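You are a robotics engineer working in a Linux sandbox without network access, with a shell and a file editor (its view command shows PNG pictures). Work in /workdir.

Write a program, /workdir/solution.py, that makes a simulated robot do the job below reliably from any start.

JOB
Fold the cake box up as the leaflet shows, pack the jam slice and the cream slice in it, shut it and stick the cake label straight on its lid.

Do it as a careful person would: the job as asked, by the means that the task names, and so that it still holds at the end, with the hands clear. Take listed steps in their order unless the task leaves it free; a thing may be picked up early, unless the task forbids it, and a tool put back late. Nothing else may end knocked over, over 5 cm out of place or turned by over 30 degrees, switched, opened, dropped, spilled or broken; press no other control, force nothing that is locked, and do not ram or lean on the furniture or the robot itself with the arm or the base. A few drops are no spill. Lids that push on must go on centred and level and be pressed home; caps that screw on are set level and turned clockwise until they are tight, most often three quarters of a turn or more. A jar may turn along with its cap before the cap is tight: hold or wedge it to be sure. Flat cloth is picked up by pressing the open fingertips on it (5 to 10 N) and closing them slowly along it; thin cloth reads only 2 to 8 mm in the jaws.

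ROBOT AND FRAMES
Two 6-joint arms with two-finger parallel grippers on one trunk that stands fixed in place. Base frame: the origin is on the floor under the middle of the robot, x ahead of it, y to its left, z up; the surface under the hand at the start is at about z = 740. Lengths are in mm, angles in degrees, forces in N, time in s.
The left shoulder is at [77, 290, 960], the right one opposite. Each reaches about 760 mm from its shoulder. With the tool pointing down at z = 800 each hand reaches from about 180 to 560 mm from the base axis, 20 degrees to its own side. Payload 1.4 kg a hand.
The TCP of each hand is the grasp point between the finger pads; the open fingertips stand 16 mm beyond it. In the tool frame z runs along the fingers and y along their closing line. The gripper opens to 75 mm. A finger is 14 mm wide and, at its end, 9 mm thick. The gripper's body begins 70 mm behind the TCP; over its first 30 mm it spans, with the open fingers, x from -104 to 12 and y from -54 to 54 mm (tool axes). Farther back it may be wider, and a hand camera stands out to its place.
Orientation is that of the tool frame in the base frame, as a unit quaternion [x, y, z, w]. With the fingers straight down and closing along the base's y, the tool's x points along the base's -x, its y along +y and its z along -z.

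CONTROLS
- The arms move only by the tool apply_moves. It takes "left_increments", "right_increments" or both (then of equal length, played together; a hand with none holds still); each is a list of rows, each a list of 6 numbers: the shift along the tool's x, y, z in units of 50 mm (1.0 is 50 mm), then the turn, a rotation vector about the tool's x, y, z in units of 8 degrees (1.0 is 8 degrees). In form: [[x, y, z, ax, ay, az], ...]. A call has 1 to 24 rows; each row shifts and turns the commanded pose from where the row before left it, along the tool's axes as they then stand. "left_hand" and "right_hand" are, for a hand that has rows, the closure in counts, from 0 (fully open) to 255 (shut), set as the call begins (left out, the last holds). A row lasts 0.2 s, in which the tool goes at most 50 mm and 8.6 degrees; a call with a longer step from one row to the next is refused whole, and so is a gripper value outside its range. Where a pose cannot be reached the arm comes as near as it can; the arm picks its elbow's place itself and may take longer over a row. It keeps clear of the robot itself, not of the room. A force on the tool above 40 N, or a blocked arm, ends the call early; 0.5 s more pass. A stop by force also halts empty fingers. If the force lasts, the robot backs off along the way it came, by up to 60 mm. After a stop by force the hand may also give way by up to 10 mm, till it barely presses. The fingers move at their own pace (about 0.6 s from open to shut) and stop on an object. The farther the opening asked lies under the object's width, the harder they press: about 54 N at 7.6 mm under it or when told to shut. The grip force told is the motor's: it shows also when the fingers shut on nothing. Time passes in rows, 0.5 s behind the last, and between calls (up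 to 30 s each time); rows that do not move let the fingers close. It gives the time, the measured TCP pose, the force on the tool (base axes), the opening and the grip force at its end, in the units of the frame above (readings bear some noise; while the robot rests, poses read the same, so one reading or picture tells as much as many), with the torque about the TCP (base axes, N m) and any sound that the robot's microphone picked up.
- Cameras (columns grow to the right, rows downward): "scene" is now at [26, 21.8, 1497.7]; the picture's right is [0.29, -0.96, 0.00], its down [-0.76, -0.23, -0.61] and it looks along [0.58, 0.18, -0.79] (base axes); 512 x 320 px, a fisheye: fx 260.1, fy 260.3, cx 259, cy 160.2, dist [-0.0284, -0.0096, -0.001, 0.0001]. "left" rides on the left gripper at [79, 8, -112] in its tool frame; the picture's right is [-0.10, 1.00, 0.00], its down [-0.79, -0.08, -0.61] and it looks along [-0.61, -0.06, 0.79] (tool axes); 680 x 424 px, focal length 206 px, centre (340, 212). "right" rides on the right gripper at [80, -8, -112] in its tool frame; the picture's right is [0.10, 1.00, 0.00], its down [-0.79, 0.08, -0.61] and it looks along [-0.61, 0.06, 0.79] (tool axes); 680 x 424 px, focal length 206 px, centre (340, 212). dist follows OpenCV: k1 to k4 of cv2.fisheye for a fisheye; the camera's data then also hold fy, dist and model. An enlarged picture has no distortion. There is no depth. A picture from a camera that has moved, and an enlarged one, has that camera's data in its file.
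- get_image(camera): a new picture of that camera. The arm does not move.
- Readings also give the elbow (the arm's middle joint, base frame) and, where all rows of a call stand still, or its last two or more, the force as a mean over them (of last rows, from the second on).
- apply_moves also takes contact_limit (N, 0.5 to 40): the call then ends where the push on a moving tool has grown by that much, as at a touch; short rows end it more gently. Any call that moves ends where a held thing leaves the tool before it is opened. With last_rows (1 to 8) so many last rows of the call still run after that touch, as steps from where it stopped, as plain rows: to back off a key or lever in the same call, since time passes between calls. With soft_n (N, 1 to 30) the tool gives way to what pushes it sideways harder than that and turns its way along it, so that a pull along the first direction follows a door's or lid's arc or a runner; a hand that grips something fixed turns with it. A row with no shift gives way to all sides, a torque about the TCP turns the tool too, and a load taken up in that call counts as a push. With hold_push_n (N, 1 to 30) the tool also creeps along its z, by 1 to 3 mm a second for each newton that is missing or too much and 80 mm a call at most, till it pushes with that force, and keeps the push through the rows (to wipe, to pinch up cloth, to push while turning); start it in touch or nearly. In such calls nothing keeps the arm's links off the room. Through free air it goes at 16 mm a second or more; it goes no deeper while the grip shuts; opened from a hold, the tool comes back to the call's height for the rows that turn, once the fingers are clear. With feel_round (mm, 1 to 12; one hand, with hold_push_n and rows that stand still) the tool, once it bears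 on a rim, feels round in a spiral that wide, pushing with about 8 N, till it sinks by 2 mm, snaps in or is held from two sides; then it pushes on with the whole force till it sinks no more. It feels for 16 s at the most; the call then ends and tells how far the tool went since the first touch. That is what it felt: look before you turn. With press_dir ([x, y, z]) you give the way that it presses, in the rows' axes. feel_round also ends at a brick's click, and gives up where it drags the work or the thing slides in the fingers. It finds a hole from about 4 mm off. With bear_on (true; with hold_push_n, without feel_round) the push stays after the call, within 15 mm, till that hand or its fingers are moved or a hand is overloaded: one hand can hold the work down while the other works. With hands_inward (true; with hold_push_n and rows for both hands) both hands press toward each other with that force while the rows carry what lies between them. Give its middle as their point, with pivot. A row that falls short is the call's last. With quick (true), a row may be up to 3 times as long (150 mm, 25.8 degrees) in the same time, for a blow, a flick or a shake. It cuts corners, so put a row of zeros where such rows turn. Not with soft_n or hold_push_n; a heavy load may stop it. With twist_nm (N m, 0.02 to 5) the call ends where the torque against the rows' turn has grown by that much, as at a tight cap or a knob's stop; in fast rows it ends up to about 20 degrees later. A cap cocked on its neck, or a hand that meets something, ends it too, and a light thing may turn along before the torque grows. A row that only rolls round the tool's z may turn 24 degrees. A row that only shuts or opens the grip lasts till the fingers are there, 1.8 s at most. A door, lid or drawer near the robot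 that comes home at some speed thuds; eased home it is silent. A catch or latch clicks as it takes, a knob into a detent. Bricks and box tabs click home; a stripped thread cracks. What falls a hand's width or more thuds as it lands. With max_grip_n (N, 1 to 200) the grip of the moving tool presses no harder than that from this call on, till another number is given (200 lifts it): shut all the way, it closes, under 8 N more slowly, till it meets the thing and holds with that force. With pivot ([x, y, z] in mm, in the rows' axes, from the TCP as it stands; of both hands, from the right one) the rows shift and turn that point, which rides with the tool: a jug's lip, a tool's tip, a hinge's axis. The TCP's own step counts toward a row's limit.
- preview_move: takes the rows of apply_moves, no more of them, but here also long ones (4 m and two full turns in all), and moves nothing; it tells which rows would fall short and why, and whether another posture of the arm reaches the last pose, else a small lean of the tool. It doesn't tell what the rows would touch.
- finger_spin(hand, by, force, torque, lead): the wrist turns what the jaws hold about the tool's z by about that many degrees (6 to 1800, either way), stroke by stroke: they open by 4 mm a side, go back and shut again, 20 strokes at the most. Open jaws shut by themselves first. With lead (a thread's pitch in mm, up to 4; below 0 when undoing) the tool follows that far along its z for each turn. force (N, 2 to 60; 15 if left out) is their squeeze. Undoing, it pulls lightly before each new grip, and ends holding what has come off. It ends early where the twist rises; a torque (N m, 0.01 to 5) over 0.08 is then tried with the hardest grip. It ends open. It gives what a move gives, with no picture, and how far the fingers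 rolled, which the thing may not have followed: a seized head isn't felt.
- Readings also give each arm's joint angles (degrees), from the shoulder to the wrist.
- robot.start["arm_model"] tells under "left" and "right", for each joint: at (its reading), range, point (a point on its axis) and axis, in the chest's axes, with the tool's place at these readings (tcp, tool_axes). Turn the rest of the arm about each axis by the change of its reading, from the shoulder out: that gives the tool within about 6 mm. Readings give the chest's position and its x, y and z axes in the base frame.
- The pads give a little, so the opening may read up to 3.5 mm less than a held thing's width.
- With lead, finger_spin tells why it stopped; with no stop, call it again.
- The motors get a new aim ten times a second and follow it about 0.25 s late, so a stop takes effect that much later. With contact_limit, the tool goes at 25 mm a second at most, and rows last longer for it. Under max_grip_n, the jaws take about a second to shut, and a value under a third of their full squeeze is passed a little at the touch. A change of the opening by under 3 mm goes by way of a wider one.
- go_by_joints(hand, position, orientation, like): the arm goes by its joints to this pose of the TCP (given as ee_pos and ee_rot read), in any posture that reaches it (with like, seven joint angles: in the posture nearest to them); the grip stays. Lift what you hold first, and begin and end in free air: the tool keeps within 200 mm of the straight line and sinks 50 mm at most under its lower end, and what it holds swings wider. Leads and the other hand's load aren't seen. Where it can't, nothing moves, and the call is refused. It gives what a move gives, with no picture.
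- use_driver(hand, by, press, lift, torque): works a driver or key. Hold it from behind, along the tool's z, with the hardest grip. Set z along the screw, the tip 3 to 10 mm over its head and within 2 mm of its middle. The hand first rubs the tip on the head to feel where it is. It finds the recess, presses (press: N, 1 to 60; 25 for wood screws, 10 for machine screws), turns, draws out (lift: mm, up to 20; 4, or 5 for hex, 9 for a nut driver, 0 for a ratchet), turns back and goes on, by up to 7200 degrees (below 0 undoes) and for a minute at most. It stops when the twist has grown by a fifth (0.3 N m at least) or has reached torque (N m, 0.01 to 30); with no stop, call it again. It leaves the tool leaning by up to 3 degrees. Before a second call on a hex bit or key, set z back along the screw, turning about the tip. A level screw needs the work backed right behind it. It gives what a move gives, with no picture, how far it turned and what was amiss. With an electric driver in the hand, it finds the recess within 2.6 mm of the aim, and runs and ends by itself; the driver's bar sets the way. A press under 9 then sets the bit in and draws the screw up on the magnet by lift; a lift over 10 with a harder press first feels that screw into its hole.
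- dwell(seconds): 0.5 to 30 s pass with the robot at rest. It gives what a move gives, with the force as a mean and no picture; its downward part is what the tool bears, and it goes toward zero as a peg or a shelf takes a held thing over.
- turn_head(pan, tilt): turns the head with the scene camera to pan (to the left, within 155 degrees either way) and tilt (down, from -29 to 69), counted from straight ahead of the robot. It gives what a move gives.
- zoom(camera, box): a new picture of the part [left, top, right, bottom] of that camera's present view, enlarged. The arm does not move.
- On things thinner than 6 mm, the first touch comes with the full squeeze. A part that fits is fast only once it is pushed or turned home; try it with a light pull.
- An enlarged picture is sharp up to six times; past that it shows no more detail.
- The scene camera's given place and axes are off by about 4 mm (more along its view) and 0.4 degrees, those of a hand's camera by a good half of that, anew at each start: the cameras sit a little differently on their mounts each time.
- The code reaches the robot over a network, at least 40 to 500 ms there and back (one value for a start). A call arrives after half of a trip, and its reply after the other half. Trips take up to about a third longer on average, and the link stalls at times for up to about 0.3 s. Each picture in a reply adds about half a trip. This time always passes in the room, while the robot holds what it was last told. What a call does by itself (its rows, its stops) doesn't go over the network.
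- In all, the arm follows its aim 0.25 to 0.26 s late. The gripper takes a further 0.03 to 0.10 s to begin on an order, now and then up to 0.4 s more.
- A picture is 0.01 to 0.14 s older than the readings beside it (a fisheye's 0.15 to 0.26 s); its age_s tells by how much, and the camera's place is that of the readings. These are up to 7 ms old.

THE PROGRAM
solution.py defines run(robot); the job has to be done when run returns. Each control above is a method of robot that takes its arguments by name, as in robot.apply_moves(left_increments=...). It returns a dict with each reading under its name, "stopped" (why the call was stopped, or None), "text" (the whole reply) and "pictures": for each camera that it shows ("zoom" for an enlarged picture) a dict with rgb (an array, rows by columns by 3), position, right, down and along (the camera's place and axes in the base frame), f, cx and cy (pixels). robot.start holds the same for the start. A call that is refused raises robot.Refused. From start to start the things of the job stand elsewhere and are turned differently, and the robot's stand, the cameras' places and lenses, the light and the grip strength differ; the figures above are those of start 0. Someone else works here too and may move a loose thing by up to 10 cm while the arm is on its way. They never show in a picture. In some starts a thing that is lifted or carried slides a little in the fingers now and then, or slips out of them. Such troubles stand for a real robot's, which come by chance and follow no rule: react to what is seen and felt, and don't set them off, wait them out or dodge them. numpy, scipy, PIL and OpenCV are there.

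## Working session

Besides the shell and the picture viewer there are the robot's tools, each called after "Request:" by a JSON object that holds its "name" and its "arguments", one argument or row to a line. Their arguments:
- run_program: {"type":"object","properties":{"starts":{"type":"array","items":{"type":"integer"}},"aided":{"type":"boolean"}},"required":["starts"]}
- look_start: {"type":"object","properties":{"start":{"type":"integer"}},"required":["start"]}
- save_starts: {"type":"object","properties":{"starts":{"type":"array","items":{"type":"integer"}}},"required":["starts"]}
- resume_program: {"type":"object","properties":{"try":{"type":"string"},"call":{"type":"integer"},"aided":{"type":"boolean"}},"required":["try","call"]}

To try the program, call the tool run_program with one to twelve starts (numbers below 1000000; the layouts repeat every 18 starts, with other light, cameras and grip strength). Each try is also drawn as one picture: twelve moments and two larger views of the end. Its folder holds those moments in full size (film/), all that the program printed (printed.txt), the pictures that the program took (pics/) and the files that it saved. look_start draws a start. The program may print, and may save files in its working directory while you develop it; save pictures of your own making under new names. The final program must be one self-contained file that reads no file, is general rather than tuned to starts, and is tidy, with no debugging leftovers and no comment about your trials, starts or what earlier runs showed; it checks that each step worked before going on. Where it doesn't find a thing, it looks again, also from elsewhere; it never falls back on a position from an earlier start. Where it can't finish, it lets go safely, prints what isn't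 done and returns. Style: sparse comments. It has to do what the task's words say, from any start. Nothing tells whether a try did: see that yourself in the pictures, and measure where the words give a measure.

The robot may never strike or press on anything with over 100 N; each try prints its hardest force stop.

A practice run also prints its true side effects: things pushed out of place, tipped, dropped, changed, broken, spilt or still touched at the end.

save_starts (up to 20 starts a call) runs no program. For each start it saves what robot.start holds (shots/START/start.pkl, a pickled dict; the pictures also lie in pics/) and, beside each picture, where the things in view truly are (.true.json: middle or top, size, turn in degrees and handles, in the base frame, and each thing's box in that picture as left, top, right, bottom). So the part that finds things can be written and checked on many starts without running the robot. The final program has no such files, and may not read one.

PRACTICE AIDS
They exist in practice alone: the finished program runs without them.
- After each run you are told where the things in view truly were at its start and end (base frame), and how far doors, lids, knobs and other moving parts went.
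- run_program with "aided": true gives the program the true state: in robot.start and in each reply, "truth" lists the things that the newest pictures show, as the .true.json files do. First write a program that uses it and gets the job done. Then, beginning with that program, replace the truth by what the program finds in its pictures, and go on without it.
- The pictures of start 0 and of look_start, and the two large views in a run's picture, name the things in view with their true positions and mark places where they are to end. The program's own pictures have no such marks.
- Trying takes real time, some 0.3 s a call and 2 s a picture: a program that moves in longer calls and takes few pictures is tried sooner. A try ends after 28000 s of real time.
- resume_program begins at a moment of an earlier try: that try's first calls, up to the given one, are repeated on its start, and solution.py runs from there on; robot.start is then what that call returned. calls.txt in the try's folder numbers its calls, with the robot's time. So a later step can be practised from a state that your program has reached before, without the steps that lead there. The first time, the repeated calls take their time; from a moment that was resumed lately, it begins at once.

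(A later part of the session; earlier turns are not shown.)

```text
truly, at the start (base frame, mm): cake box middle [476.0, -134.0, 741.0], turned -90.0 degrees; jam slice middle [411.0, 244.0, 753.0], turned 110.0 degrees; cake box inside top [480.0, -134.0, 742.0], turned -90.0 degrees; cream slice middle [523.0, 289.0, 753.0], turned -120.0 degrees; cake label middle [497.0, -486.0, 815.0], turned -68.0 degrees; cake box front wall middle [404.0, -134.0, 741.0], turned to 0.0 degrees (shut 90.0, open 0.0); cake box right front ear middle [406.0, -237.0, 741.0], turned to -0.0 degrees (shut 90.0, open 0.0); cake box right outer wall middle [477.0, -246.0, 741.0], turned to -0.0 degrees (shut 90.0, open 0.0); cake box right wall top middle [477.0, -274.0, 741.0], turned to -0.0 degrees (shut 90.0, open 0.0); cake box left front ear middle [405.0, -31.0, 741.0], turned to -0.0 degrees (shut 90.0, open 0.0); cake box right inner wall middle [477.0, -302.0, 741.0], turned to -0.0 degrees (shut 90.0, open 0.0); cake box left outer wall middle [475.0, -22.0, 741.0], turned to -0.0 degrees (shut 90.0, open 0.0); cake box back wall middle [548.0, -133.0, 741.0], turned to -0.0 degrees (shut 90.0, open 0.0); cake box right back ear middle [547.0, -236.0, 741.0], turned to 0.0 degrees (shut 90.0, open 0.0); cake box left inner wall middle [474.0, 34.0, 741.0], turned to -0.0 degrees (shut 90.0, open 0.0); cake box left wall top middle [475.0, 6.0, 741.0], turned to -0.0 degrees (shut 90.0, open 0.0)
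truly, at the end (base frame, mm): cake box middle [385.0, -22.0, 741.0], turned -89.0 degrees; cream slice middle [389.0, 11.0, 755.0], turned 180.0 degrees; cake label middle [384.0, -45.0, 792.0], turned -90.0 degrees; cake box right wall top middle [386.0, -106.0, 793.0], turned to 92.3 degrees (shut 90.0, open 0.0); cake box right front ear middle [359.0, -106.0, 766.0], turned to 89.3 degrees (shut 90.0, open 0.0); cake box right outer wall middle [386.0, -108.0, 767.0], turned to 89.4 degrees (shut 90.0, open 0.0); cake box right inner wall middle [386.0, -103.0, 768.0], turned to 86.9 degrees (shut 90.0, open 0.0); cake box right lid wing middle [390.0, -96.0, 772.0], turned to 100.6 degrees (shut 90.0, open 0.0); cake box left wall top middle [384.0, 62.0, 793.0], turned to 95.9 degrees (shut 90.0, open 0.0); cake box left front ear middle [356.0, 61.0, 766.0], turned to 89.3 degrees (shut 90.0, open 0.0); cake box left outer wall middle [384.0, 64.0, 767.0], turned to 89.5 degrees (shut 90.0, open 0.0); cake box left inner wall middle [384.0, 59.0, 767.0], turned to 83.3 degrees (shut 90.0, open 0.0); cake box left lid wing middle [388.0, 55.0, 772.0], turned to 93.2 degrees (shut 90.0, open 0.0); cake box front wall middle [338.0, -23.0, 767.0], turned to 86.5 degrees (shut 90.0, open 0.0); cake box lid middle [389.0, -22.0, 791.0], turned to 95.8 degrees (shut 90.0, open 0.0); cake box tuck flap middle [343.0, -22.0, 766.0], turned to 83.2 degrees (shut 90.0, open 0.0)
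truly, parts that move: cake box front wall turns from 90 (shut) to 0 (open) degrees: 0 at the start, 0 to 152.3 on the way, 86.5 at the end; cake box right front ear turns from 90 (shut) to 0 (open) degrees: -0 at the start, -34.3 to 172 on the way, 89.3 at the end; cake box right outer wall turns from 90 (shut) to 0 (open) degrees: -0 at the start, -0.4 to 89.7 on the way, 89.4 at the end; cake box right wall top turns from 90 (shut) to 0 (open) degrees: -0 at the start, -0 to 143.7 on the way, 92.3 at the end; cake box left front ear turns from 90 (shut) to 0 (open) degrees: -0 at the start, -34.3 to 172 on the way, 89.3 at the end; cake box right inner wall turns from 90 (shut) to 0 (open) degrees: -0 at the start, -0 to 99.3 on the way, 86.9 at the end; cake box left outer wall turns from 90 (shut) to 0 (open) degrees: -0 at the start, -0.5 to 90.3 on the way, 89.5 at the end; cake box back wall turns from 90 (shut) to 0 (open) degrees: -0 at the start, -0.2 to 151.4 on the way, 86.9 at the end
527; 947;

start 112: the program ran to its end; ended at 886 s after 533 calls; force stops 0; side effects: none; picture: runs/090_start112/film.png
truly, at the start (base frame, mm): cake box middle [460.0, 22.0, 741.0], turned -63.0 degrees; jam slice middle [529.0, 290.0, 753.0], turned -35.0 degrees; cake box inside top [464.0, 23.0, 742.0], turned -63.0 degrees; cream slice middle [421.0, 293.0, 753.0], turned 67.0 degrees; cake label middle [502.0, -325.0, 815.0], turned -66.0 degrees; cake box left inner wall middle [385.0, 172.0, 741.0], turned to -0.0 degrees (shut 90.0, open 0.0); cake box left wall top middle [397.0, 147.0, 741.0], turned to -0.0 degrees (shut 90.0, open 0.0); cake box left outer wall middle [410.0, 122.0, 741.0], turned to -0.0 degrees (shut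 90.0, open 0.0); cake box right front ear middle [443.0, -102.0, 741.0], turned to -0.0 degrees (shut 90.0, open 0.0); cake box front wall middle [396.0, -10.0, 741.0], turned to 0.0 degrees (shut 90.0, open 0.0); cake box left back ear middle [477.0, 145.0, 741.0], turned to 0.0 degrees (shut 90.0, open 0.0); cake box left front ear middle [351.0, 82.0, 741.0], turned to -0.0 degrees (shut 90.0, open 0.0); cake box left lid wing middle [545.0, 172.0, 741.0], turned to 0.0 degrees (shut 90.0, open 0.0); cake box right outer wall middle [510.0, -78.0, 741.0], turned to -0.0 degrees (shut 90.0, open 0.0); cake box right wall top middle [523.0, -104.0, 741.0], turned to -0.0 degrees (shut 90.0, open 0.0); cake box right inner wall middle [535.0, -129.0, 741.0], turned to -0.0 degrees (shut 90.0, open 0.0)
truly, at the end (base frame, mm): cake box middle [378.0, 62.0, 741.0], turned -89.0 degrees; jam slice middle [373.0, 31.0, 755.0], turned 2.0 degrees; cake box inside top [382.0, 62.0, 742.0], turned -89.0 degrees; cream slice middle [377.0, 92.0, 755.0], turned -178.0 degrees; cake label middle [378.0, 41.0, 792.0], turned -89.0 degrees; cake box left wall top middle [377.0, 146.0, 793.0], turned to 93.4 degrees (shut 90.0, open 0.0); cake box left front ear middle [349.0, 146.0, 767.0], turned to 89.3 degrees (shut 90.0, open 0.0); cake box left outer wall middle [377.0, 148.0, 767.0], turned to 89.4 degrees (shut 90.0, open 0.0); cake box left inner wall middle [377.0, 143.0, 767.0], turned to 85.8 degrees (shut 90.0, open 0.0); cake box left lid wing middle [381.0, 137.0, 772.0], turned to 98.4 degrees (shut 90.0, open 0.0); cake box lid middle [382.0, 62.0, 791.0], turned to 95.9 degrees (shut 90.0, open 0.0); cake box front wall middle [330.0, 62.0, 767.0], turned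 to 85.9 degrees (shut 90.0, open 0.0); cake box tuck flap middle [335.0, 62.0, 766.0], turned to 83.1 degrees (shut 90.0, open 0.0); label feeder middle [545.0, -306.0, 777.0], turned -66.0 degrees; cake box back wall middle [425.0, 63.0, 767.0], turned to 86.8 degrees (shut 90.0, open 0.0); cake box right wall top middle [378.0, -21.0, 793.0], turned to 90.3 degrees (shut 90.0, open 0.0)
truly, parts that move: cake box left inner wall turns from 90 (shut) to 0 (open) degrees: -0 at the start, -2 to 103.3 on the way, 85.8 at the end; cake box left wall top turns from 90 (shut) to 0 (open) degrees: -0 at the start, -0 to 150.1 on the way, 93.4 at the end; cake box left outer wall turns from 90 (shut) to 0 (open) degrees: -0 at the start, -0.7 to 90.4 on the way, 89.4 at the end; cake box right front ear turns from 90 (shut) to 0 (open) degrees: -0 at the start, -47.9 to 172 on the way, 89.3 at the end; cake box front wall turns from 90 (shut) to 0 (open) degrees: 0 at the start, 0 to 156.1 on the way, 85.9 at the end; cake box left back ear turns from 90 (shut) to 0 (open) degrees: 0 at the start, -35.2 to 172 on the way, 89.3 at the end; cake box left front ear turns from 90 (shut) to 0 (open) degrees: -0 at the start, -47.9 to 172 on the way, 89.3 at the end; cake box left lid wing turns from 90 (shut) to 0 (open) degrees: 0 at the start, 0 to 172 on the way, 98.4 at the end
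533; 885;

start 116: the program ran to its end; ended at 839 s after 546 calls; force stops 0; side effects: none; picture: runs/090_start116/film.png
truly, at the start (base frame, mm): cake box middle [346.0, -60.0, 741.0], turned -92.0 degrees; jam slice middle [418.0, 227.0, 753.0], turned 145.0 degrees; cake box inside top [350.0, -60.0, 742.0], turned -92.0 degrees; cream slice middle [318.0, 160.0, 755.0], turned 158.0 degrees; cake label middle [471.0, -385.0, 815.0], turned -67.0 degrees; cake box left wall top middle [351.0, 81.0, 741.0], turned to -0.0 degrees (shut 90.0, open 0.0); cake box left outer wall middle [350.0, 52.0, 741.0], turned to -0.0 degrees (shut 90.0, open 0.0); cake box left inner wall middle [352.0, 108.0, 741.0], turned to -0.0 degrees (shut 90.0, open 0.0); cake box left front ear middle [279.0, 46.0, 741.0], turned to -0.0 degrees (shut 90.0, open 0.0); cake box left back ear middle [420.0, 41.0, 741.0], turned to 0.0 degrees (shut 90.0, open 0.0); cake box front wall middle [274.0, -57.0, 741.0], turned to -0.0 degrees (shut 90.0, open 0.0); cake box back wall middle [418.0, -62.0, 741.0], turned to -0.0 degrees (shut 90.0, open 0.0); cake box right front ear middle [272.0, -160.0, 741.0], turned to -0.0 degrees (shut 90.0, open 0.0); cake box right outer wall middle [341.0, -172.0, 741.0], turned to -0.0 degrees (shut 90.0, open 0.0); cake box left lid wing middle [493.0, 31.0, 741.0], turned to 0.0 degrees (shut 90.0, open 0.0); cake box right wall top middle [340.0, -200.0, 741.0], turned to -0.0 degrees (shut 90.0, open 0.0)
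truly, at the end (base frame, mm): cake box middle [356.0, -20.0, 741.0], turned -84.0 degrees; cream slice middle [355.0, 11.0, 755.0], turned -174.0 degrees; cake label middle [354.0, -43.0, 792.0], turned -83.0 degrees; cake box right wall top middle [364.0, -103.0, 793.0], turned to 93.2 degrees (shut 90.0, open 0.0); cake box right front ear middle [336.0, -106.0, 767.0], turned to 89.3 degrees (shut 90.0, open 0.0); cake box right outer wall middle [365.0, -105.0, 767.0], turned to 89.4 degrees (shut 90.0, open 0.0); cake box right inner wall middle [364.0, -100.0, 767.0], turned to 86.0 degrees (shut 90.0, open 0.0); cake box right lid wing middle [366.0, -94.0, 772.0], turned to 98.3 degrees (shut 90.0, open 0.0); cake box left wall top middle [348.0, 64.0, 793.0], turned to 93.0 degrees (shut 90.0, open 0.0); label feeder middle [516.0, -366.0, 777.0], turned -67.0 degrees; cake box left outer wall middle [347.0, 66.0, 767.0], turned to 89.4 degrees (shut 90.0, open 0.0); cake box left front ear middle [320.0, 61.0, 767.0], turned to 89.3 degrees (shut 90.0, open 0.0); cake box left inner wall middle [348.0, 61.0, 767.0], turned to 86.2 degrees (shut 90.0, open 0.0); cake box left lid wing middle [351.0, 56.0, 772.0], turned to 94.7 degrees (shut 90.0, open 0.0); cake box left back ear middle [375.0, 66.0, 766.0], turned to 89.3 degrees (shut 90.0, open 0.0); cake box lid middle [359.0, -20.0, 791.0], turned to 94.4 degrees (shut 90.0, open 0.0)
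truly, parts that move: cake box left wall top turns from 90 (shut) to 0 (open) degrees: -0 at the start, -0 to 146.9 on the way, 93 at the end; cake box left outer wall turns from 90 (shut) to 0 (open) degrees: -0 at the start, -0.6 to 90.1 on the way, 89.4 at the end; cake box left inner wall turns from 90 (shut) to 0 (open) degrees: -0 at the start, -0 to 103.6 on the way, 86.2 at the end; cake box left front ear turns from 90 (shut) to 0 (open) degrees: -0 at the start, -43.4 to 172 on the way, 89.3 at the end; cake box left back ear turns from 90 (shut) to 0 (open) degrees: 0 at the start, -38 to 172 on the way, 89.3 at the end; cake box front wall turns from 90 (shut) to 0 (open) degrees: -0 at the start, -0 to 154.8 on the way, 85.9 at the end; cake box back wall turns from 90 (shut) to 0 (open) degrees: -0 at the start, -0.1 to 153 on the way, 88.2 at the end; cake box right front ear turns from 90 (shut) to 0 (open) degrees: -0 at the start, -43.4 to 172 on the way, 89.3 at the end
546; 838;

start 117: the program ran to its end; ended at 823 s after 540 calls; force stops 0; side effects: none; picture: runs/090_start117/film.png
truly, at the start (base frame, mm): cake box middle [426.0, -101.0, 741.0], turned -87.0 degrees; jam slice middle [325.0, 173.0, 753.0], turned 31.0 degrees; cake box inside top [430.0, -101.0, 742.0], turned -87.0 degrees; cream slice middle [491.0, 178.0, 753.0], turned 36.0 degrees; cake label middle [411.0, -347.0, 815.0], turned -123.0 degrees; cake box left inner wall middle [417.0, 67.0, 741.0], turned to -0.0 degrees (shut 90.0, open 0.0); cake box left front ear middle [350.0, -2.0, 741.0], turned to -0.0 degrees (shut 90.0, open 0.0); cake box left wall top middle [419.0, 39.0, 741.0], turned to -0.0 degrees (shut 90.0, open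 0.0); cake box left outer wall middle [420.0, 11.0, 741.0], turned to 0.0 degrees (shut 90.0, open 0.0); cake box front wall middle [354.0, -105.0, 741.0], turned to 0.0 degrees (shut 90.0, open 0.0); cake box right front ear middle [361.0, -208.0, 741.0], turned to -0.0 degrees (shut 90.0, open 0.0); cake box left back ear middle [491.0, 6.0, 741.0], turned to 0.0 degrees (shut 90.0, open 0.0); cake box right outer wall middle [432.0, -213.0, 741.0], turned to 0.0 degrees (shut 90.0, open 0.0); cake box right wall top middle [433.0, -241.0, 741.0], turned to -0.0 degrees (shut 90.0, open 0.0); cake box right inner wall middle [435.0, -269.0, 741.0], turned to -0.0 degrees (shut 90.0, open 0.0); cake box left lid wing middle [565.0, 3.0, 741.0], turned to 0.0 degrees (shut 90.0, open 0.0)
truly, at the end (base frame, mm): cake box middle [354.0, -4.0, 741.0], turned -88.0 degrees; cream slice middle [354.0, 27.0, 755.0], turned 4.0 degrees; cake label middle [356.0, -25.0, 792.0], turned -93.0 degrees; label feeder middle [451.0, -374.0, 777.0], turned -123.0 degrees; cake box right wall top middle [357.0, -88.0, 793.0], turned to 90.2 degrees (shut 90.0, open 0.0); cake box left wall top middle [350.0, 80.0, 793.0], turned to 92.3 degrees (shut 90.0, open 0.0); cake box right front ear middle [329.0, -89.0, 767.0], turned to 89.3 degrees (shut 90.0, open 0.0); cake box right outer wall middle [357.0, -90.0, 767.0], turned to 89.4 degrees (shut 90.0, open 0.0); cake box right inner wall middle [357.0, -85.0, 768.0], turned to 89.0 degrees (shut 90.0, open 0.0); cake box left front ear middle [322.0, 78.0, 767.0], turned to 89.3 degrees (shut 90.0, open 0.0); cake box right lid wing middle [359.0, -79.0, 772.0], turned to 97.9 degrees (shut 90.0, open 0.0); cake box left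 outer wall middle [350.0, 82.0, 767.0], turned to 89.4 degrees (shut 90.0, open 0.0); cake box left inner wall middle [350.0, 77.0, 768.0], turned to 86.9 degrees (shut 90.0, open 0.0); cake box left lid wing middle [353.0, 71.0, 772.0], turned to 95.9 degrees (shut 90.0, open 0.0); cake box lid middle [356.0, -4.0, 791.0], turned to 94.3 degrees (shut 90.0, open 0.0); cake box front wall middle [306.0, -6.0, 767.0], turned to 85.9 degrees (shut 90.0, open 0.0)
truly, parts that move: cake box left inner wall turns from 90 (shut) to 0 (open) degrees: -0 at the start, -0 to 103.4 on the way, 86.9 at the end; cake box left front ear turns from 90 (shut) to 0 (open) degrees: -0 at the start, -48.8 to 172 on the way, 89.3 at the end; cake box left wall top turns from 90 (shut) to 0 (open) degrees: -0 at the start, -0 to 141.8 on the way, 92.3 at the end; cake box left outer wall turns from 90 (shut) to 0 (open) degrees: 0 at the start, -0.2 to 90.2 on the way, 89.4 at the end; cake box front wall turns from 90 (shut) to 0 (open) degrees: 0 at the start, 0 to 156.2 on the way, 85.9 at the end; cake box right front ear turns from 90 (shut) to 0 (open) degrees: -0 at the start, -48.8 to 172 on the way, 89.3 at the end; cake box left back ear turns from 90 (shut) to 0 (open) degrees: 0 at the start, -34.2 to 172 on the way, 89.3 at the end; cake box right outer wall turns from 90 (shut) to 0 (open) degrees: 0 at the start, -0.2 to 90.5 on the way, 89.4 at the end
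540; 822;
```

```bash
cd /workdir; ls; ls dev | head -80; grep -E "close|FOUND|UPSET" runs/090_start101/log.txt | cut -c1-200 | head -40; echo; grep -E "close|FOUND|UPSET" runs/090_start107/log.txt | cut -c1-200 | head -40
```

```text
__pycache__
b.sh
dev
lg.sh
mk.sh
mont.py
pics
res.sh
runs
shots
solution.py
start0
v.sh
x.sh
bx.py
cal.py
cal1.py
cal2.py
cal3.py
cal4.py
cal5.py
cal6.py
cal7.py
cal8.py
calD.pkl
calE.pkl
card.py
coll1.py
coll2.py
coll3.py
coll4.py
coll5.py
collD.pkl
collM.pkl
collS.pkl
collx.npy
dbg.py
deck1.py
ds.py
e1.py
e10.py
e11.py
e12.py
e13.py
e14.py
e15.py
e16.py
e17.py
e18.py
e19.py
e2.py
e20.py
e21.py
e22.py
e23.py
e24.py
e25.py
e26.py
e27.py
e28.py
e29.py
e3.py
e30.py
e31.py
e32.py
e33.py
e34.py
e35.py
e36.py
e37.py
e38.py
e39.py
e4.py
e40.py
e41.py
e42.py
e43.py
e5.py
e6.py
e60.py
e61.py
e62.py
e7.py
e8.py
e9.py
ed.py
f0.py
f0_089.py
f1.py
f1_089.py
f2.py
f2_087.py
f2_089.py
f3.py
30 FOUND cake label 0.84 [ 452.9 -401.2  815. ] -86 [0.6 1.2] 0.0
32 FOUND jam slice 0.81 [462.8 188.9 767. ] -115 [-1.4 -0.6] -0.1
34 FOUND cream slice 0.83 [286.5 112.1 767. ] 99 [ 0.3 -0.4] 0.2
35 FOUND cream slice 0.83 [286.5 112.1 767. ] 99 [ 0.3 -0.4] -0.2
  close cream slice 0.63 [-0.  -0.3  0. ] -0.3
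47 FOUND cream slice 0.81 [399.1 349.9 767. ] -180 [-1.  -1.7] -0.3
48 FOUND jam slice 0.81 [462.8 188.9 767. ] -115 [-1.4 -0.6] -0.1
  close jam slice 0.32 [ -7.5 -17.6   0. ] -2.7
51 UPSET make_room the jam slice has been moved
58 FOUND jam slice 0.81 [462.7 188.9 767. ] -115 [-1.4 -0.7] -0.2
  close jam slice 0.32 [-58.6 -26.2   0. ] -11.8
61 UPSET make_room the jam slice has been moved
67 FOUND jam slice 0.81 [462.8 188.9 767. ] -115 [-1.4 -0.6] -0.2
  close jam slice 0.32 [-58.9 -26.3   0. ] -11.6
70 UPSET make_room the jam slice has been moved

30 FOUND cake label 0.79 [ 426.5 -466.3  815. ] -90 [0.4 0.5] -0.7
32 FOUND jam slice 0.83 [545.3 161.3 767. ] -81 [-2.  -0.1] -0.5
34 FOUND cream slice 0.83 [301.2 168.4 767. ] 44 [-0.1 -0.7] 0.3
35 FOUND cream slice 0.83 [301.2 168.4 767. ] 44 [-0.1 -0.7] 0.4
  close cream slice 0.81 [1.6 0.8 0. ] 0.7
47 FOUND cream slice 0.82 [395.1 326.7 767. ] -181 [ 0.  -0.5] -1.4
48 FOUND jam slice 0.83 [545.2 161.3 767. ] -81 [-2.  -0.1] -0.5
  close jam slice 0.71 [ 6.6 -1.9  0. ] -0.7
60 FOUND jam slice 0.83 [488.6 357.3 767. ] -180 [-1.4 -1. ] -0.2
374 FOUND jam slice 0.81 [488.8 357.6 767. ] -180 [-1.2 -0.8] -0.2
  close jam slice 0.3 [33.9 17.3  0. ] 11.1
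377 UPSET pack the jam slice has been moved
384 FOUND jam slice 0.82 [514.  414.3 767. ] -181 [-0.9 -1. ] 0.1
  close jam slice 0.78 [11.9  1.5  0. ] -0.0
387 UPSET pack the jam slice has been moved
394 FOUND jam slice 0.83 [513.7 414.  767. ] -181 [-1.2 -1.4] 0.1
  close jam slice 0.77 [11.6  2.2  0. ] -0.1
397 UPSET pack the jam slice has been moved
```

```bash
cd /workdir; wc -l dev/f?.py; cat dev/f1.py
```

```text
  171 dev/f0.py
  318 dev/f1.py
  361 dev/f2.py
   47 dev/f3.py
  110 dev/fr.py
 1007 total
'# ---- the card'
def mirror(half): return half+[(-u,v) for u,v in half[::-1]]
def panel_table():
    """Each panel's parent, a point on its hinge, the way it lies from there, and its outline."""
    notch=[(10.5*sind(a),-98+10.5*cosd(a)) for a in(0,45,90)]
    corner=[(51.3+22*cosd(a),212.1+22*sind(a)) for a in(0,30,60,90)]
    ear=[(83.3,48.6),(121,48.6),(125.2,53),(125.2,81),(100,95.5),(83.3,97)]
    wing=[(77.3,100.5),(84,101.6),(90.7,104.1),(100.7,111.6),(121.4,138.3),(121.4,167.8),(77.3,182.6)]
    table={'base':(None,None,None,mirror([(85.6,-46),(85.6,46)])),
       'fw':('base',(0,-46),(0,-1),mirror(notch+[(83.3,-98),(83.3,-46)])),
       'bw':('base',(0,46),(0,1),mirror([(83.3,46),(83.3,98)])),
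       'l':('bw',(0,98),(0,1),mirror([(77.3,98),(77.3,187.6)])),
       'tf':('l',(0,187.6),(0,1),mirror([(73.3,187.6)]+corner))}
    for n,s in(('r',1),('l',-1)):
        side=(('fe','fw',83.3,[(u,-v) for u,v in ear]),('be','bw',83.3,ear),('lw','l',77.3,wing),
                ('ow','base',85.6,[(85.6,-47),(137.9,-47),(137.9,47),(85.6,47)]),
                ('wt',n+'ow',137.9,[(137.9,-44.2),(142.6,-44),(142.6,44),(137.9,44.2)]),
                ('iw',n+'wt',142.6,[(142.6,-44),(193.3,-41.2),(193.3,41.2),(142.6,44)]))
        for name,parent,hinge,outline in side: table[n+name]=(parent,(s*hinge,0),(s,0),[(s*u,v) for u,v in outline])
    return table
PANELS=panel_table(); NAMES=list(PANELS); HINGES=NAMES[1:]
def fold(A):
    """Turn and shift of every panel in the box's frame, for the hinge angles A."""
    F={'base':(np.eye(3),Z*.75)}
    for name in HINGES:
        parent,at,out,_=PANELS[name]; R,t=F[parent]; Q=expm(V(out[1],-out[0],0)*A.get(name,0)); hinge=V(*at,0); F[name]=(R@Q,t+R@(hinge-Q@hinge))
    return F
def corners(A): return [V(*PANELS[n][3])@R[:,:2].T+t for n,(R,t) in fold(A).items()]
def panel_map():
    img=np.full((700,820),-1,np.int16)
    for k,panel in enumerate(PANELS.values()): cv2.fillPoly(img,[np.round((V(*panel[3])*2+(409.5,209.5))*16).astype(np.int32)],k,cv2.LINE_8,4)
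    return img
PANEL_MAP=panel_map()
def panel_at(P): return PANEL_MAP[np.clip(P[...,1]*2+210,0,699).astype(int),np.clip(P[...,0]*2+410,0,819).astype(int)]
def edge_points(step):
    """Points on the panels' edges in the flat blank, their outward normals, and their panels."""
    rows=[]
    for k,panel in enumerate(PANELS.values()):
        outline=V(*panel[3]); after=np.roll(outline,-1,0); turn=np.sign((outline[:,0]*after[:,1]-outline[:,1]*after[:,0]).sum())
        for a,d in zip(outline,after-outline):
            n=int(norm(d)/step)
            for t in(np.arange(n)+.5)/max(n,1):
                out=V(d[1],-d[0])*turn/norm(d); beyond=panel_at(a+d*t+out)
                if beyond<0 or PANELS[NAMES[beyond]][0]!=NAMES[k]: rows.append((*(a+d*t),0,*out,0,k))
    rows=V(*rows)
    return rows[:,:3],rows[:,3:6],rows[:,6].astype(int)
def hangs_on(name,hinge): return name is not None and(name==hinge or hangs_on(PANELS[name][0],hinge))
def rides(hinge):
    """Which edge points move when this hinge turns."""
    _,at,out,_=PANELS[hinge]; on_axis=(EDGE_PANEL==NAMES.index(hinge))&(abs((EDGE_AT[:,:2]-at)@out)<.1)
    return np.array([hangs_on(n,hinge) for n in NAMES])[EDGE_PANEL]&~on_axis
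EDGE_AT,EDGE_OUT,EDGE_PANEL=edge_points(4); RIDES={n:rides(n) for n in HINGES}; ON_RIM=panel_at(EDGE_AT+EDGE_OUT*6)<0
'# ---- pictures'
def camera_pose(c): return V(*c['position']),np.column_stack([c['right'],c['down'],c['along']])
def with_pose(c,p,R): return dict(c,position=p,right=R[:,0],down=R[:,1],along=R[:,2])
def project(c,P):
    d=P-c['position']; x,y,z=d@c['right'],d@c['down'],d@c['along']
    if c.get('model')=='fisheye':
        r=np.hypot(x,y)+1e-9; t=np.arctan2(r,z); k=c['dist']; bent=t*(1+k[0]*t**2+k[1]*t**4+k[2]*t**6+k[3]*t**8)
        return np.stack([c['cx']+c['f']*bent*x/r,c['cy']+c['fy']*bent*y/r],-1)
    return np.stack([c['cx']+c['f']*x/z,c['cy']+c['f']*y/z],-1)
def in_view(c,P,margin=0):
    uv=project(c,P)
    return (uv>margin).all(-1)&(uv<V(*c['rgb'].shape[1::-1])-margin).all(-1)&((P-c['position'])@c['along']>15)
def sample(img,uv):
    uv=(uv-.5).astype(np.float32)
    return cv2.remap(img,uv[...,0],uv[...,1],cv2.INTER_LINEAR,borderMode=cv2.BORDER_REPLICATE)
def tones(rgb):
    """Brightness, redness and blueness, on a log scale."""
    L=np.log(rgb.astype(np.float32)+8)
    return np.stack([L[...,1],L[...,0]-L[...,1],L[...,2]-L[...,1]],-1)
def plan_view(c,centre,z,half,mm):
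    """The picture's tones laid on the level z: columns along x, rows along y."""
    g=np.arange(-half,half+mm/2,mm); P=np.stack(np.broadcast_arrays(centre[0]+g,centre[1]+g[:,None],z),-1); blur=mm*c['f']/norm(V(*centre[:2],z)-c['position'])/2.5
    return tones(sample(cv2.GaussianBlur(c['rgb'],(0,0),max(blur,.3)),project(c,P)))*in_view(c,P)[...,None],P
def peak(s): return float(np.clip((s[0]-s[2])/min(2*(s[0]-2*s[1]+s[2]),-1e-9),-.5,.5))
def match(img,pattern,yaws,mm,floor):
    """Best score, offset from the image's middle, and turn of the pattern."""
    n=len(img); mid=(n-1)/2; found=[]
    '# a layer of fixed grain keeps bare places from scoring'
    grain=(np.indices((n,n)).sum(0)%2*2-1).astype(np.float32)*floor; pattern=np.dstack([pattern,np.zeros(pattern.shape[:2])]).astype(np.float32)
    for yaw in yaws:
        turned=cv2.warpAffine(img,cv2.getRotationMatrix2D((mid,mid),float(yaw),1),(n,n),borderMode=cv2.BORDER_REPLICATE)
        S=cv2.matchTemplate(np.dstack([turned,grain]),pattern,cv2.TM_CCOEFF_NORMED); inner=S[1:-1,1:-1]; j,i=np.unravel_index(inner.argmax(),inner.shape); S=S[j:j+3,i:i+3]
        at=V(i+1+peak(S[1]),j+1+peak(S[:,1]))+(V(*pattern.shape[1::-1])-1)/2-mid
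        found.append((float(S[1,1]),rot(Z,yaw)@V(*at*mm,0),float(yaw)))
    k=int(np.argmax([f[0] for f in found])); score,at,yaw=found[k]
    if 0<k<len(found)-1: yaw+=peak([f[0] for f in found[k-1:k+2]])*(yaws[1]-yaws[0])
    return score,at,yaw
def top_view(name,mm,ground):
    """A slice or the label from above, as brightness and redness."""
    fine=4; nx,ny=(int(size/mm) for size in((56,78) if name==LABEL else(68,40)))
    x,y=np.meshgrid(*[(np.arange(n*fine)+.5-n*fine/2)*mm/fine for n in(nx,ny)]); img=np.full((*x.shape,3),(228,220,205),np.uint8)
    if name=='jam slice': img[np.hypot(abs(abs(x)-10.5)-10.5,y)>7]=(165,22,35)
    elif name=='cream slice':
        for half,tall,colour in((14,33,(200,65,60)),(6.5,23,(222,165,150))): img[(np.hypot((abs(x)-16)/half,np.maximum(y+16,0)/tall)<1)&(y>-16)]=colour
    else:
        img[(abs(x)<17)&(y<7)&(y>-25)]=(195,180,170); img[np.hypot(x/7,(y-20)/8)<1]=(185,45,40); img[(abs(x)>24)|(abs(y)>35)]=ground
    return tones(cv2.GaussianBlur(cv2.resize(img,(nx,ny),interpolation=cv2.INTER_AREA),(0,0),.7))[...,:2]
def find(c,name,near,reach,yaw=None,ground=(70,70,70)):
    """Score, place and turn of a slice or the label within reach of near, at its height."""
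    yaws=np.arange(-180,0 if name=='jam slice' else 180,10.) if yaw is None else yaw+np.arange(-30,31,10.)
    for mm,half in((2.5,reach),(1.,8)):
        score,at,yaw=match(plan_view(c,near,near[2],half+50,mm)[0][...,:2].copy(),top_view(name,mm,ground),yaws,mm,.2); near=near+at; yaws=yaw+np.arange(-8,9,2.)
    return score,near,yaw
def silhouette(A,eye,mm):
    """The box with the hinge angles A as it covers the table, seen from eye (box frame)."""
    n=int(256/mm)*2+1; img=np.zeros((n,n),np.uint8)
    for P in corners(A):
        P=eye+(P-eye)*(eye[2]/(eye[2]-P[:,2:])); cv2.fillPoly(img,[np.round((P[:,:2]/mm+n//2)*16).astype(np.int32)],255,cv2.LINE_AA,4)
    return img.astype(np.float32)/255
def find_box(c,near,reach,A,yaws):
    """Score, rough place and turn of the box, from its pink outline."""
    mm=5; level=np.percentile(plan_view(c,(480,0),TABLE,250,10)[0][...,1],20); red=plan_view(c,near,TABLE,reach+260,mm)[0][...,1]-level
    shape=silhouette(A,(c['position']-near)@rot(Z,np.mean(yaws)),mm); score,at,yaw=match(np.clip(np.minimum(red-.12,.9-red)/.15,0,1),shape,yaws,mm,.05)
    return score,near+at,yaw
def step_at(profile,width): return int(np.convolve(profile,np.r_[np.ones(width),-np.ones(width)],'valid').argmax())+width
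def find_table(c,O,B):
    """The table's front edge, the leaflet's foot and the wall on the left."""
    mm=4; view,P=plan_view(c,(500,200),TABLE,520,mm); x,y=P[0,:,0],P[:,0,1]; flat=np.pad(silhouette({},V(0,0,1e3),mm),30); on_blank=((P-O)@B)[...,:2]/mm+len(flat)/2
    card,around=(sample(cv2.dilate(flat,np.ones((r,r))),on_blank)>.3 for r in(7,21)); d=view-np.median(view[around&~card&(P[...,0]>O[0]-60)],0)
    bare=np.exp(-((d[...,1]/.07)**2+(d[...,2]/.07)**2+(np.minimum(d[...,0]+.5,0)/.3)**2))
    known=~card&(d[...,1]<.25)&(abs(y)<300)[:,None]; rows=(bare*known).sum(0)/(known.sum(0)+1); edge=x[step_at(rows[x<400],8)]
    far=(x>edge+300)&(x<edge+590); sheet=(cv2.blur(bare,(3,3))<.5)&(d[...,0]>.15)&(d[...,1]<.25)&~card
    wide=cv2.morphologyEx(sheet.astype(np.uint8),cv2.MORPH_OPEN,np.ones((23,3),np.uint8))[abs(y)<300][:,far].any(0)
    foot=x[far][wide.argmax()]-8 if wide.any() else edge+590
    columns=bare[:,(x>edge+350)&(x<edge+560)].mean(1)
    return dict(edge=float(edge),foot=float(foot),wall=float(y[y>330][step_at(-columns[y>330],8)]))
'# ---- calibration on the flat blank'
def pink_level(c,O,B):
    P=O+EDGE_AT[ON_RIM]@B.T*.7; uv=project(c,P[in_view(c,P)])
    return float(np.percentile(tones(sample(c['rgb'],uv[None]))[0,:,1],65)) if len(uv) else .35
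def pink_edges(c,uv,n,reach,pink):
    """Where the card ends along the normals n through the pixels uv, and whether it does."""
    s=np.arange(-reach-4,reach+4.01,.5); rgb=sample(c['rgb'],uv[:,None]+n[:,None]*s[:,None]).astype(np.float32); red=tones(rgb)[...,1]-pink
    D=rgb[...,0]-np.exp(pink-.35)*rgb[...,1]; fall=(D[:,:-4]-D[:,4:])[:,6:-6]/(rgb.sum(-1)+30)[:,:-16]
    fall*=(red[:,:-16]>-.14)&(red[:,:-16]<.3)&(red[:,16:]<-.18)
    k=np.clip(fall.argmax(1),1,fall.shape[1]-2); before,best,after=(fall[np.arange(len(k)),k+d] for d in(-1,0,1))
    E=uv+n*(s[8:-8][k]+np.clip(.25*(before-after)/np.minimum(before-2*best+after,-1e-6),-.5,.5))[:,None]
    return E,(best>.02)&(E>5).all(1)&(E<V(*c['rgb'].shape[1::-1])-5).all(1)
def finger_mask(c):
    dark=(c['rgb'].astype(int).sum(-1)<170).astype(np.float32); dark[:170]=dark[:,:165]=dark[:,515:]=0
    return cv2.dilate(dark,np.ones((7,7)))
def fit_camera(c,O,B,stiff,mask=None):
    """The camera's true place and axes from the blank's outline, and how many edge points agree."""
    p,R=camera_pose(c); P=O+(EDGE_AT[ON_RIM]+Z*1.5)@B.T; N=EDGE_OUT[ON_RIM]@B.T; pink=pink_level(c,O,B); x=np.zeros(6)
    def moved(x): return with_pose(c,p+x[:3],expm(x[3:]*.3)@R)
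    def misfit(x): return ((project(moved(x),P)-E)*n).sum(1)[ok]
    for reach in(30,16,8,4,3):
        cam=moved(x); uv=project(cam,P); t=project(cam,P+np.cross(Z,N))-uv; n=np.c_[t[:,1],-t[:,0]]/np.hypot(*t.T)[:,None]
        n*=np.sign(((project(cam,P+N)-uv)*n).sum(1))[:,None]; E,ok=pink_edges(c,uv,n,reach,pink); ok&=(P-p)@c['along']>20
        if mask is not None: ok&=sample(mask,E[None])[0]<.5
        for scale in(2,2,6,6,6,6):
            r=misfit(x); J=np.array([(misfit(x+e*.01)-r)/.01 for e in np.eye(6)]).T; w=1/(1+(r*scale/reach)**2)
            x=x-np.linalg.solve(J.T@(J*w[:,None])+np.diag(stiff**2),J.T@(w*r)+stiff**2*x)
    return (*camera_pose(moved(x)),int((abs(r)<1).sum()))
def bundle(shots,O):
    """The blank's shift and turn, then each arm's errors and its camera's mount."""
    spread=np.r_[6,6,.5,np.tile((.45,.15,.25,2.2,1.4,2.4,.6,.9,1.2,1.65,1.65,2.3,.1,.1,.3),2)]
    def misfit(x):
        out=[x/spread]; D=rot(Z,x[2])
        for h,q,at,axes,p,R in shots:
            e=x[3:18] if h=='left' else x[18:]; a,A=true_pose(h,q,e[:9]); cam=A@axes
            out+=[(O+V(*x[:2],0)+D@(p-O)-a-A@at-cam@e[9:12])/.5,logm(D@R@(cam@expm(e[12:])).T)/.1]
        return np.concatenate(out)
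    fit=least_squares(misfit,np.zeros(33),loss='soft_l1',f_scale=3,x_scale=spread,ftol=1e-4)
    note('rms',np.sqrt((fit.fun**2).mean()).round(2),fit.x[:3],fit.x[3:18],fit.x[18:])
    return fit.x
def blank_shots(b,h):
    """Where the hand's camera truly is, in some postures over the blank."""
    s=-SIDE[h]; mid=b.O+b.B@V(0,30,0); x=np.clip(mid[0],330,min(450,b.table['foot']-190)); y=np.clip(mid[1],-60,60); shots=[]
    for dx,dy,z,yaw,side,back in((-70,70,870,0,0,0),(-30,110,850,70,0,0),(-40,40,840,-35,30,0),(0,60,840,20,10,20),(-50,100,830,100,25,5)):
        R=rot(X,-s*side)@rot(Y,-back)@rot(Z,-s*yaw)@DOWN; p=V(max(x+dx,290),y+s*dy,z)
        for _ in range(12):
            q,short=ik(h,p,R)
            if short or q[3]>78: p+=unit(V(77,s*290,z)-p)*15
        b.go(h,(p,R),hold=1); c,at,axes=b.hand_view(h); p,R,agree=fit_camera(c,b.O,b.B,np.full(6,.1),finger_mask(c))
        note(h,agree,end=' ')
        if agree>70: shots.append((h,b.joints(h),at,axes,p,R))
    b.stow(h)
    if len(shots)<3: raise Upset('the hand camera does not see the blank')
    return shots
def calibrate(b):
    """Brings the head camera and both arms into one frame."""
    survey(b); focus=b.O+b.B@V(0,50,0); c=b.scene(focus,78); p,R,_=fit_camera(c,b.O,b.B,V(.1,.1,.3,1,1,.1)); p0,R0=camera_pose(c); Q=R0@R.T
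    b.O=V(*(p0+Q@(b.O-p))[:2],TABLE); b.B=rot(Z,heading(Q@b.B)); b.pink=pink_level(c,b.O,b.B); b.sight=Sight(b,focus)
    shots=blank_shots(b,'right')+blank_shots(b,'left'); unmoved(b); x=bundle(shots,b.O)
    b.error={'left':x[3:12],'right':x[18:27]}; b.mount={'left':x[12:18],'right':x[27:]}; b.O=b.O+V(*x[:2],0); b.B=rot(Z,x[2])@b.B
    p,R,_=fit_camera(c,b.O,b.B,V(.2,.2,.2,.7,.7,.7)); b.eye=(p-p0,R@R0.T)
    dev_frame(b)
def survey(b):
    b.stow(*HANDS)
    for pan in(0,20,-20):
        b.call('turn_head',pan=pan,tilt=62); c=b.scene(); score,O,yaw=find_box(c,V(400,-30,TABLE),200,{},np.arange(-180,180,6.))
        note('box',round(score,2),O,yaw)
        if score>.6: break
    else: raise Upset('the blank is not to be seen')
    b.O,b.B=O,rot(Z,yaw); b.table=find_table(c,b.O,b.B)
    note(b.table)
'# ---- keeping track of things'
HAND_BALLS=V((0,0,0,22),(0,0,-30,45),(0,0,-70,62),(-50,0,-100,68),(0,0,-120,70),(70,0,-112,42),(-44,0,-166,72),(-100,0,-166,55))
def arm_cover(b,c):
    """Where the arms may hide things in the picture."""
    img=np.zeros(c['rgb'].shape[:2],np.uint8)
    for h in HANDS:
        p,R,_,at=fk(h,b.joints(h)); balls=[(p+R@ball[:3],ball[3]) for ball in HAND_BALLS]+[(P,70) for j in(2,3,4) for P in np.linspace(at[j],at[j+1],8)]
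        for P,r in balls: cv2.circle(img,np.clip(project(c,P),-9e3,9e3).astype(int).tolist(),int(r*c['f']/max((P-c['position'])@c['along'],50)),1,-1)
    return img>0
def slope(img): return np.stack([cv2.Sobel(img,-1,1,0),cv2.Sobel(img,-1,0,1)],-1)/8
def depths(R,t,eye,rays):
    """Where each ray from eye meets the nearest panel, in lengths of that ray."""
    e=np.einsum('ki,kij->kj',eye-t,R)[:,None]; d=rays@R; at=-e[...,2]/(d[...,2]+1e-12)
    return np.where(panel_at(e+d*at[...,None])==np.arange(len(R))[:,None],at,np.inf).min(0)
class Sight:
    """An enlarged picture of the box, on which its edges can be laid."""
    def __init__(self,b,focus):
        self.focus=focus; self.c=b.scene(focus); T=tones(cv2.GaussianBlur(self.c['rgb'],(0,0),.8)); red=T[...,1]-b.pink
        self.pink=np.clip((red+.27)/.18,0,1); card=(self.pink>.7)&(red<.25); self.card=card&(T[...,0]>np.median(T[...,0][card] if card.any() else 0)-.9); self.near=cv2.dilate(self.pink,np.ones((3,3)))
        self.arms=arm_cover(b,self.c); self.hidden=cv2.dilate((self.arms&(self.pink<.5)).astype(np.float32),np.ones((5,5)))
        self.rim=slope(cv2.GaussianBlur(self.pink,(0,0),1))/.3; gx,gy=np.moveaxis(np.stack([slope(T[...,0]),slope(T[...,1])*1.5]),-1,0)
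        self.lines=cv2.GaussianBlur(np.stack([gx*gx,2*gx*gy,gy*gy],-1).sum(0),(0,0),1.2)
    def edges(self,O,B,A,which=slice(None)):
        """The edge points in sight: their numbers, places, pixels and normals, and on which side the box ends."""
        c=self.c; R,t=(V(*x) for x in zip(*fold(A).values())); eye=(c['position']-O)@B; i=np.arange(len(EDGE_AT))[which]; k=EDGE_PANEL[i]
        t=t+R[:,:,2]*np.sign(((eye-t)*R[:,:,2]).sum(1))[:,None]*.75; P=np.einsum('nij,nj->ni',R[k],EDGE_AT[i])+t[k]; along=np.einsum('nij,nj->ni',R[k],np.cross(Z,EDGE_OUT[i]))
        uv=project(c,O+P@B.T); d=project(c,O+(P+along)@B.T)-uv; size=np.hypot(*d.T); n=np.c_[d[:,1],-d[:,0]]/size[:,None]
        beside=n@V(c['right'],c['down'])@B*1.6*norm(eye)/c['f']; here,behind,ahead=depths(R,t,eye,np.vstack([P,P-beside,P+beside])-eye).reshape(3,-1)
        ok=(here>.997)&(size>.4*np.median(size))&in_view(c,O+P@B.T,3)&(sample(self.hidden,uv[None])[0]<.5)
        return i[ok],P[ok],uv[ok],n[ok],(np.isfinite(ahead)*1.-np.isfinite(behind))[ok]
    def strength(self,uv,n,side,offsets):
        """How much of an edge there is at these offsets along the normals."""
        if not len(uv): return np.zeros((0,len(offsets)))
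        at=uv[:,None]+n[:,None]*offsets[:,None]; rim=(sample(self.rim,at)*n[:,None]).sum(-1)*side[:,None]
        line=np.sqrt(np.maximum((sample(self.lines,at)*np.c_[n[:,0]**2,n[:,0]*n[:,1],n[:,1]**2][:,None]).sum(-1),0))
        return np.where(side[:,None]!=0,np.clip(rim,0,1.2),.8*line/(line+.025)*sample(self.near,at))*(1-sample(self.hidden,at))
    def support(self,uv,n,side,reach):
        offsets=np.arange(-reach,reach+.1)
        return (self.strength(uv,n,side,offsets)*np.exp(-.5*(offsets/reach)**2)).max(1,initial=0)-.3
    def scan(self,O,B,A,hinge,mean,spread):
        """The best angle for one hinge; edges that the rest of the box explains count for little."""
        taken=np.zeros_like(self.pink)
        for p in self.edges(O,B,A,~RIDES[hinge])[2].astype(int).tolist(): cv2.circle(taken,p,3,1,-1)
        def worth(a):
            uv,n,side=self.edges(O,B,{**A,hinge:a},RIDES[hinge])[2:]; u,v=uv.astype(int).T
            return np.minimum(self.support(uv,n,side,3),1-.85*taken[v,u]).sum()-.7*((a-mean)/spread)**2
        return max(np.clip(mean+np.arange(-2.5*spread,2.5*spread+1,3),-120,172),key=worth)
    def refine(self,O,B,A,prior,reaches):
        mean,spread=V(*[prior[n] for n in HINGES]).T; stiff=np.r_[.01,.01,.01,2/spread**2]
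        for reach in reaches:
            i,P,uv,n,side=self.edges(O,B,A); offsets=np.arange(-reach-1,reach+1.1,.5); E=self.strength(uv,n,side,offsets)
            E*=np.pad((E[:,1:-1]>=E[:,2:])&(E[:,1:-1]>E[:,:-2]),((0,0),(1,1)))*np.exp(-.5*(offsets/reach)**2)
            r=offsets[E.argmax(1)]; weight=np.maximum(E.max(1,initial=0)-.15,0)*np.where(side!=0,1,.6); F=fold(A); moves=[X+0*P,Y+0*P,np.cross(Z,P)*np.radians(1)]
            for hinge in HINGES:
                parent,at,out,_=PANELS[hinge]; R,t=F[parent]; moves.append(np.cross(R@V(out[1],-out[0],0),P-R@V(*at,0)-t)*np.radians(1)*RIDES[hinge][i,None])
            J=((project(self.c,O+(P+V(*moves))@B.T)-uv)*n).sum(-1).T; angles=V(*[A[hinge] for hinge in HINGES]); x=np.zeros(len(stiff))
            for scale in(1,.5,.3,.3):
                w=weight/(1+((r-J@x)/(reach*scale))**2); x=np.linalg.solve(J.T@(J*w[:,None])+np.diag(stiff),J.T@(w*r)-stiff*np.r_[0,0,0,angles-mean])
            O=O+B@V(*x[:2],0); B=B@rot(Z,x[2]); A=dict(zip(HINGES,angles+x[3:]))
        return O,B,A
    def fit(self,O,B,prior):
        """The share of the box's outline that fits, and its place, axes and hinge angles."""
        O,B,A=self.refine(O,B,{n:prior[n][0] for n in HINGES},prior,(12,8,5))
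        for _ in range(2):
            for hinge in sorted(HINGES,key=lambda n:-prior[n][1]):
                if prior[hinge][1]>=6: A[hinge]=self.scan(O,B,A,hinge,*prior[hinge])
            O,B,A=self.refine(O,B,A,prior,(4,3,2))
        uv,n,side=self.edges(O,B,A)[2:]
        return (self.support(uv,n,side,2)[side!=0]>0).sum()/((side!=0).sum()+5),O,B,A
def look(b,*away):
    """Measures the box; gives a function from its frame to the robot's, and its axes u and v."""
    def fit_at(O,B):
        sight=Sight(b,O+B@V(0,55,20))
        return (*sight.fit(O,B,b.prior),sight)
    b.aside(*away)
    if not b.seen:
        best=fit_at(b.O,b.B)
        for turn,enough in((0,.5 if b.exits else .78),(90,.6),(-90,.6),(180,.6)):
            if best[0]<enough and not(turn and b.exits):
                _,O,yaw=find_box(b.scene(),b.O,170,{n:p[0] for n,p in b.prior.items()},heading(b.B)+turn+np.arange(-48,49,6.)); best=max(best,fit_at(O,rot(Z,yaw)),key=lambda f:f[0])
        dev_look(b,best)
        if best[0]<.45: raise Upset('the box is not clear to see')
        _,b.O,b.B,b.A,b.sight=best; b.seen=True
    O,B=b.O,b.B
    return (lambda *p:O+B@V(*p)),*B.T[:2]
def confirm(b,*away,**least):
    """Checks that these hinges have been folded far enough."""
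    look(b,*away)
    for hinge,angle in least.items():
        if b.A[hinge]<angle: raise Upset(f'hinge {hinge} stands at {b.A[hinge]:.0f} degrees')
        b.prior[hinge]=(b.A[hinge],min(b.prior[hinge][1],6))
def moved(b):
    """Whether there is card where there was none at the last look."""
    now=Sight(b,b.sight.focus); before=cv2.dilate(np.maximum(b.sight.pink,b.sight.hidden),np.ones((11,11)))>.3
    stray=cv2.morphologyEx((now.card&~now.arms&~before).astype(np.uint8),cv2.MORPH_OPEN,np.ones((5,5))).sum()
    dev_stray(b,stray)
    return stray>450
def unmoved(b):
    if moved(b): raise Upset('the box has been moved')
def views_of(b,name):
    """Pictures to look for a thing in, with where to look and how far round."""
    h,near,reach=('right',V(440,-390,TABLE+75),190) if name==LABEL else('left',V(440,230,TABLE+27),260); b.stow(h)
    if name in b.things: yield b.scene(b.things[name][0],50),b.things[name][0],90
    yield b.scene(),near,reach
    for y in(near[1],near[1]/2):
        b.go(h,(V(340,y,980),DOWN),hold=1); c=b.hand_view(h)[0]; b.stow(h); yield c,near,reach
def locate(b,name):
    for c,near,reach in views_of(b,name):
        score,P,yaw=found=find(c,name,near,reach)
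        if reach>90: score,P,yaw=max(find(b.scene(P,50),name,P,20),found,key=lambda f:f[0]-.2*(f is found))
        dev_found(b,name,score,P,yaw)
        if score>.6: b.things[name]=(P,yaw); return P,yaw
    raise Upset(f'the {name} is not to be seen')
def close_look(b,h,name):
    """Where the hand's camera sees the thing under the fingers, unless it has been moved."""
    P,yaw=b.things[name]; score,Q,turn=find(b.hand_view(h)[0],name,P,25,yaw); turn=(turn-yaw+90)%180-90
    note('  close',name,round(score,2),Q-P,round(turn,1))
    if score<.3 or norm(Q-P)>10 or abs(turn)>10: raise Upset(f'the {name} has been moved')
    return Q
```

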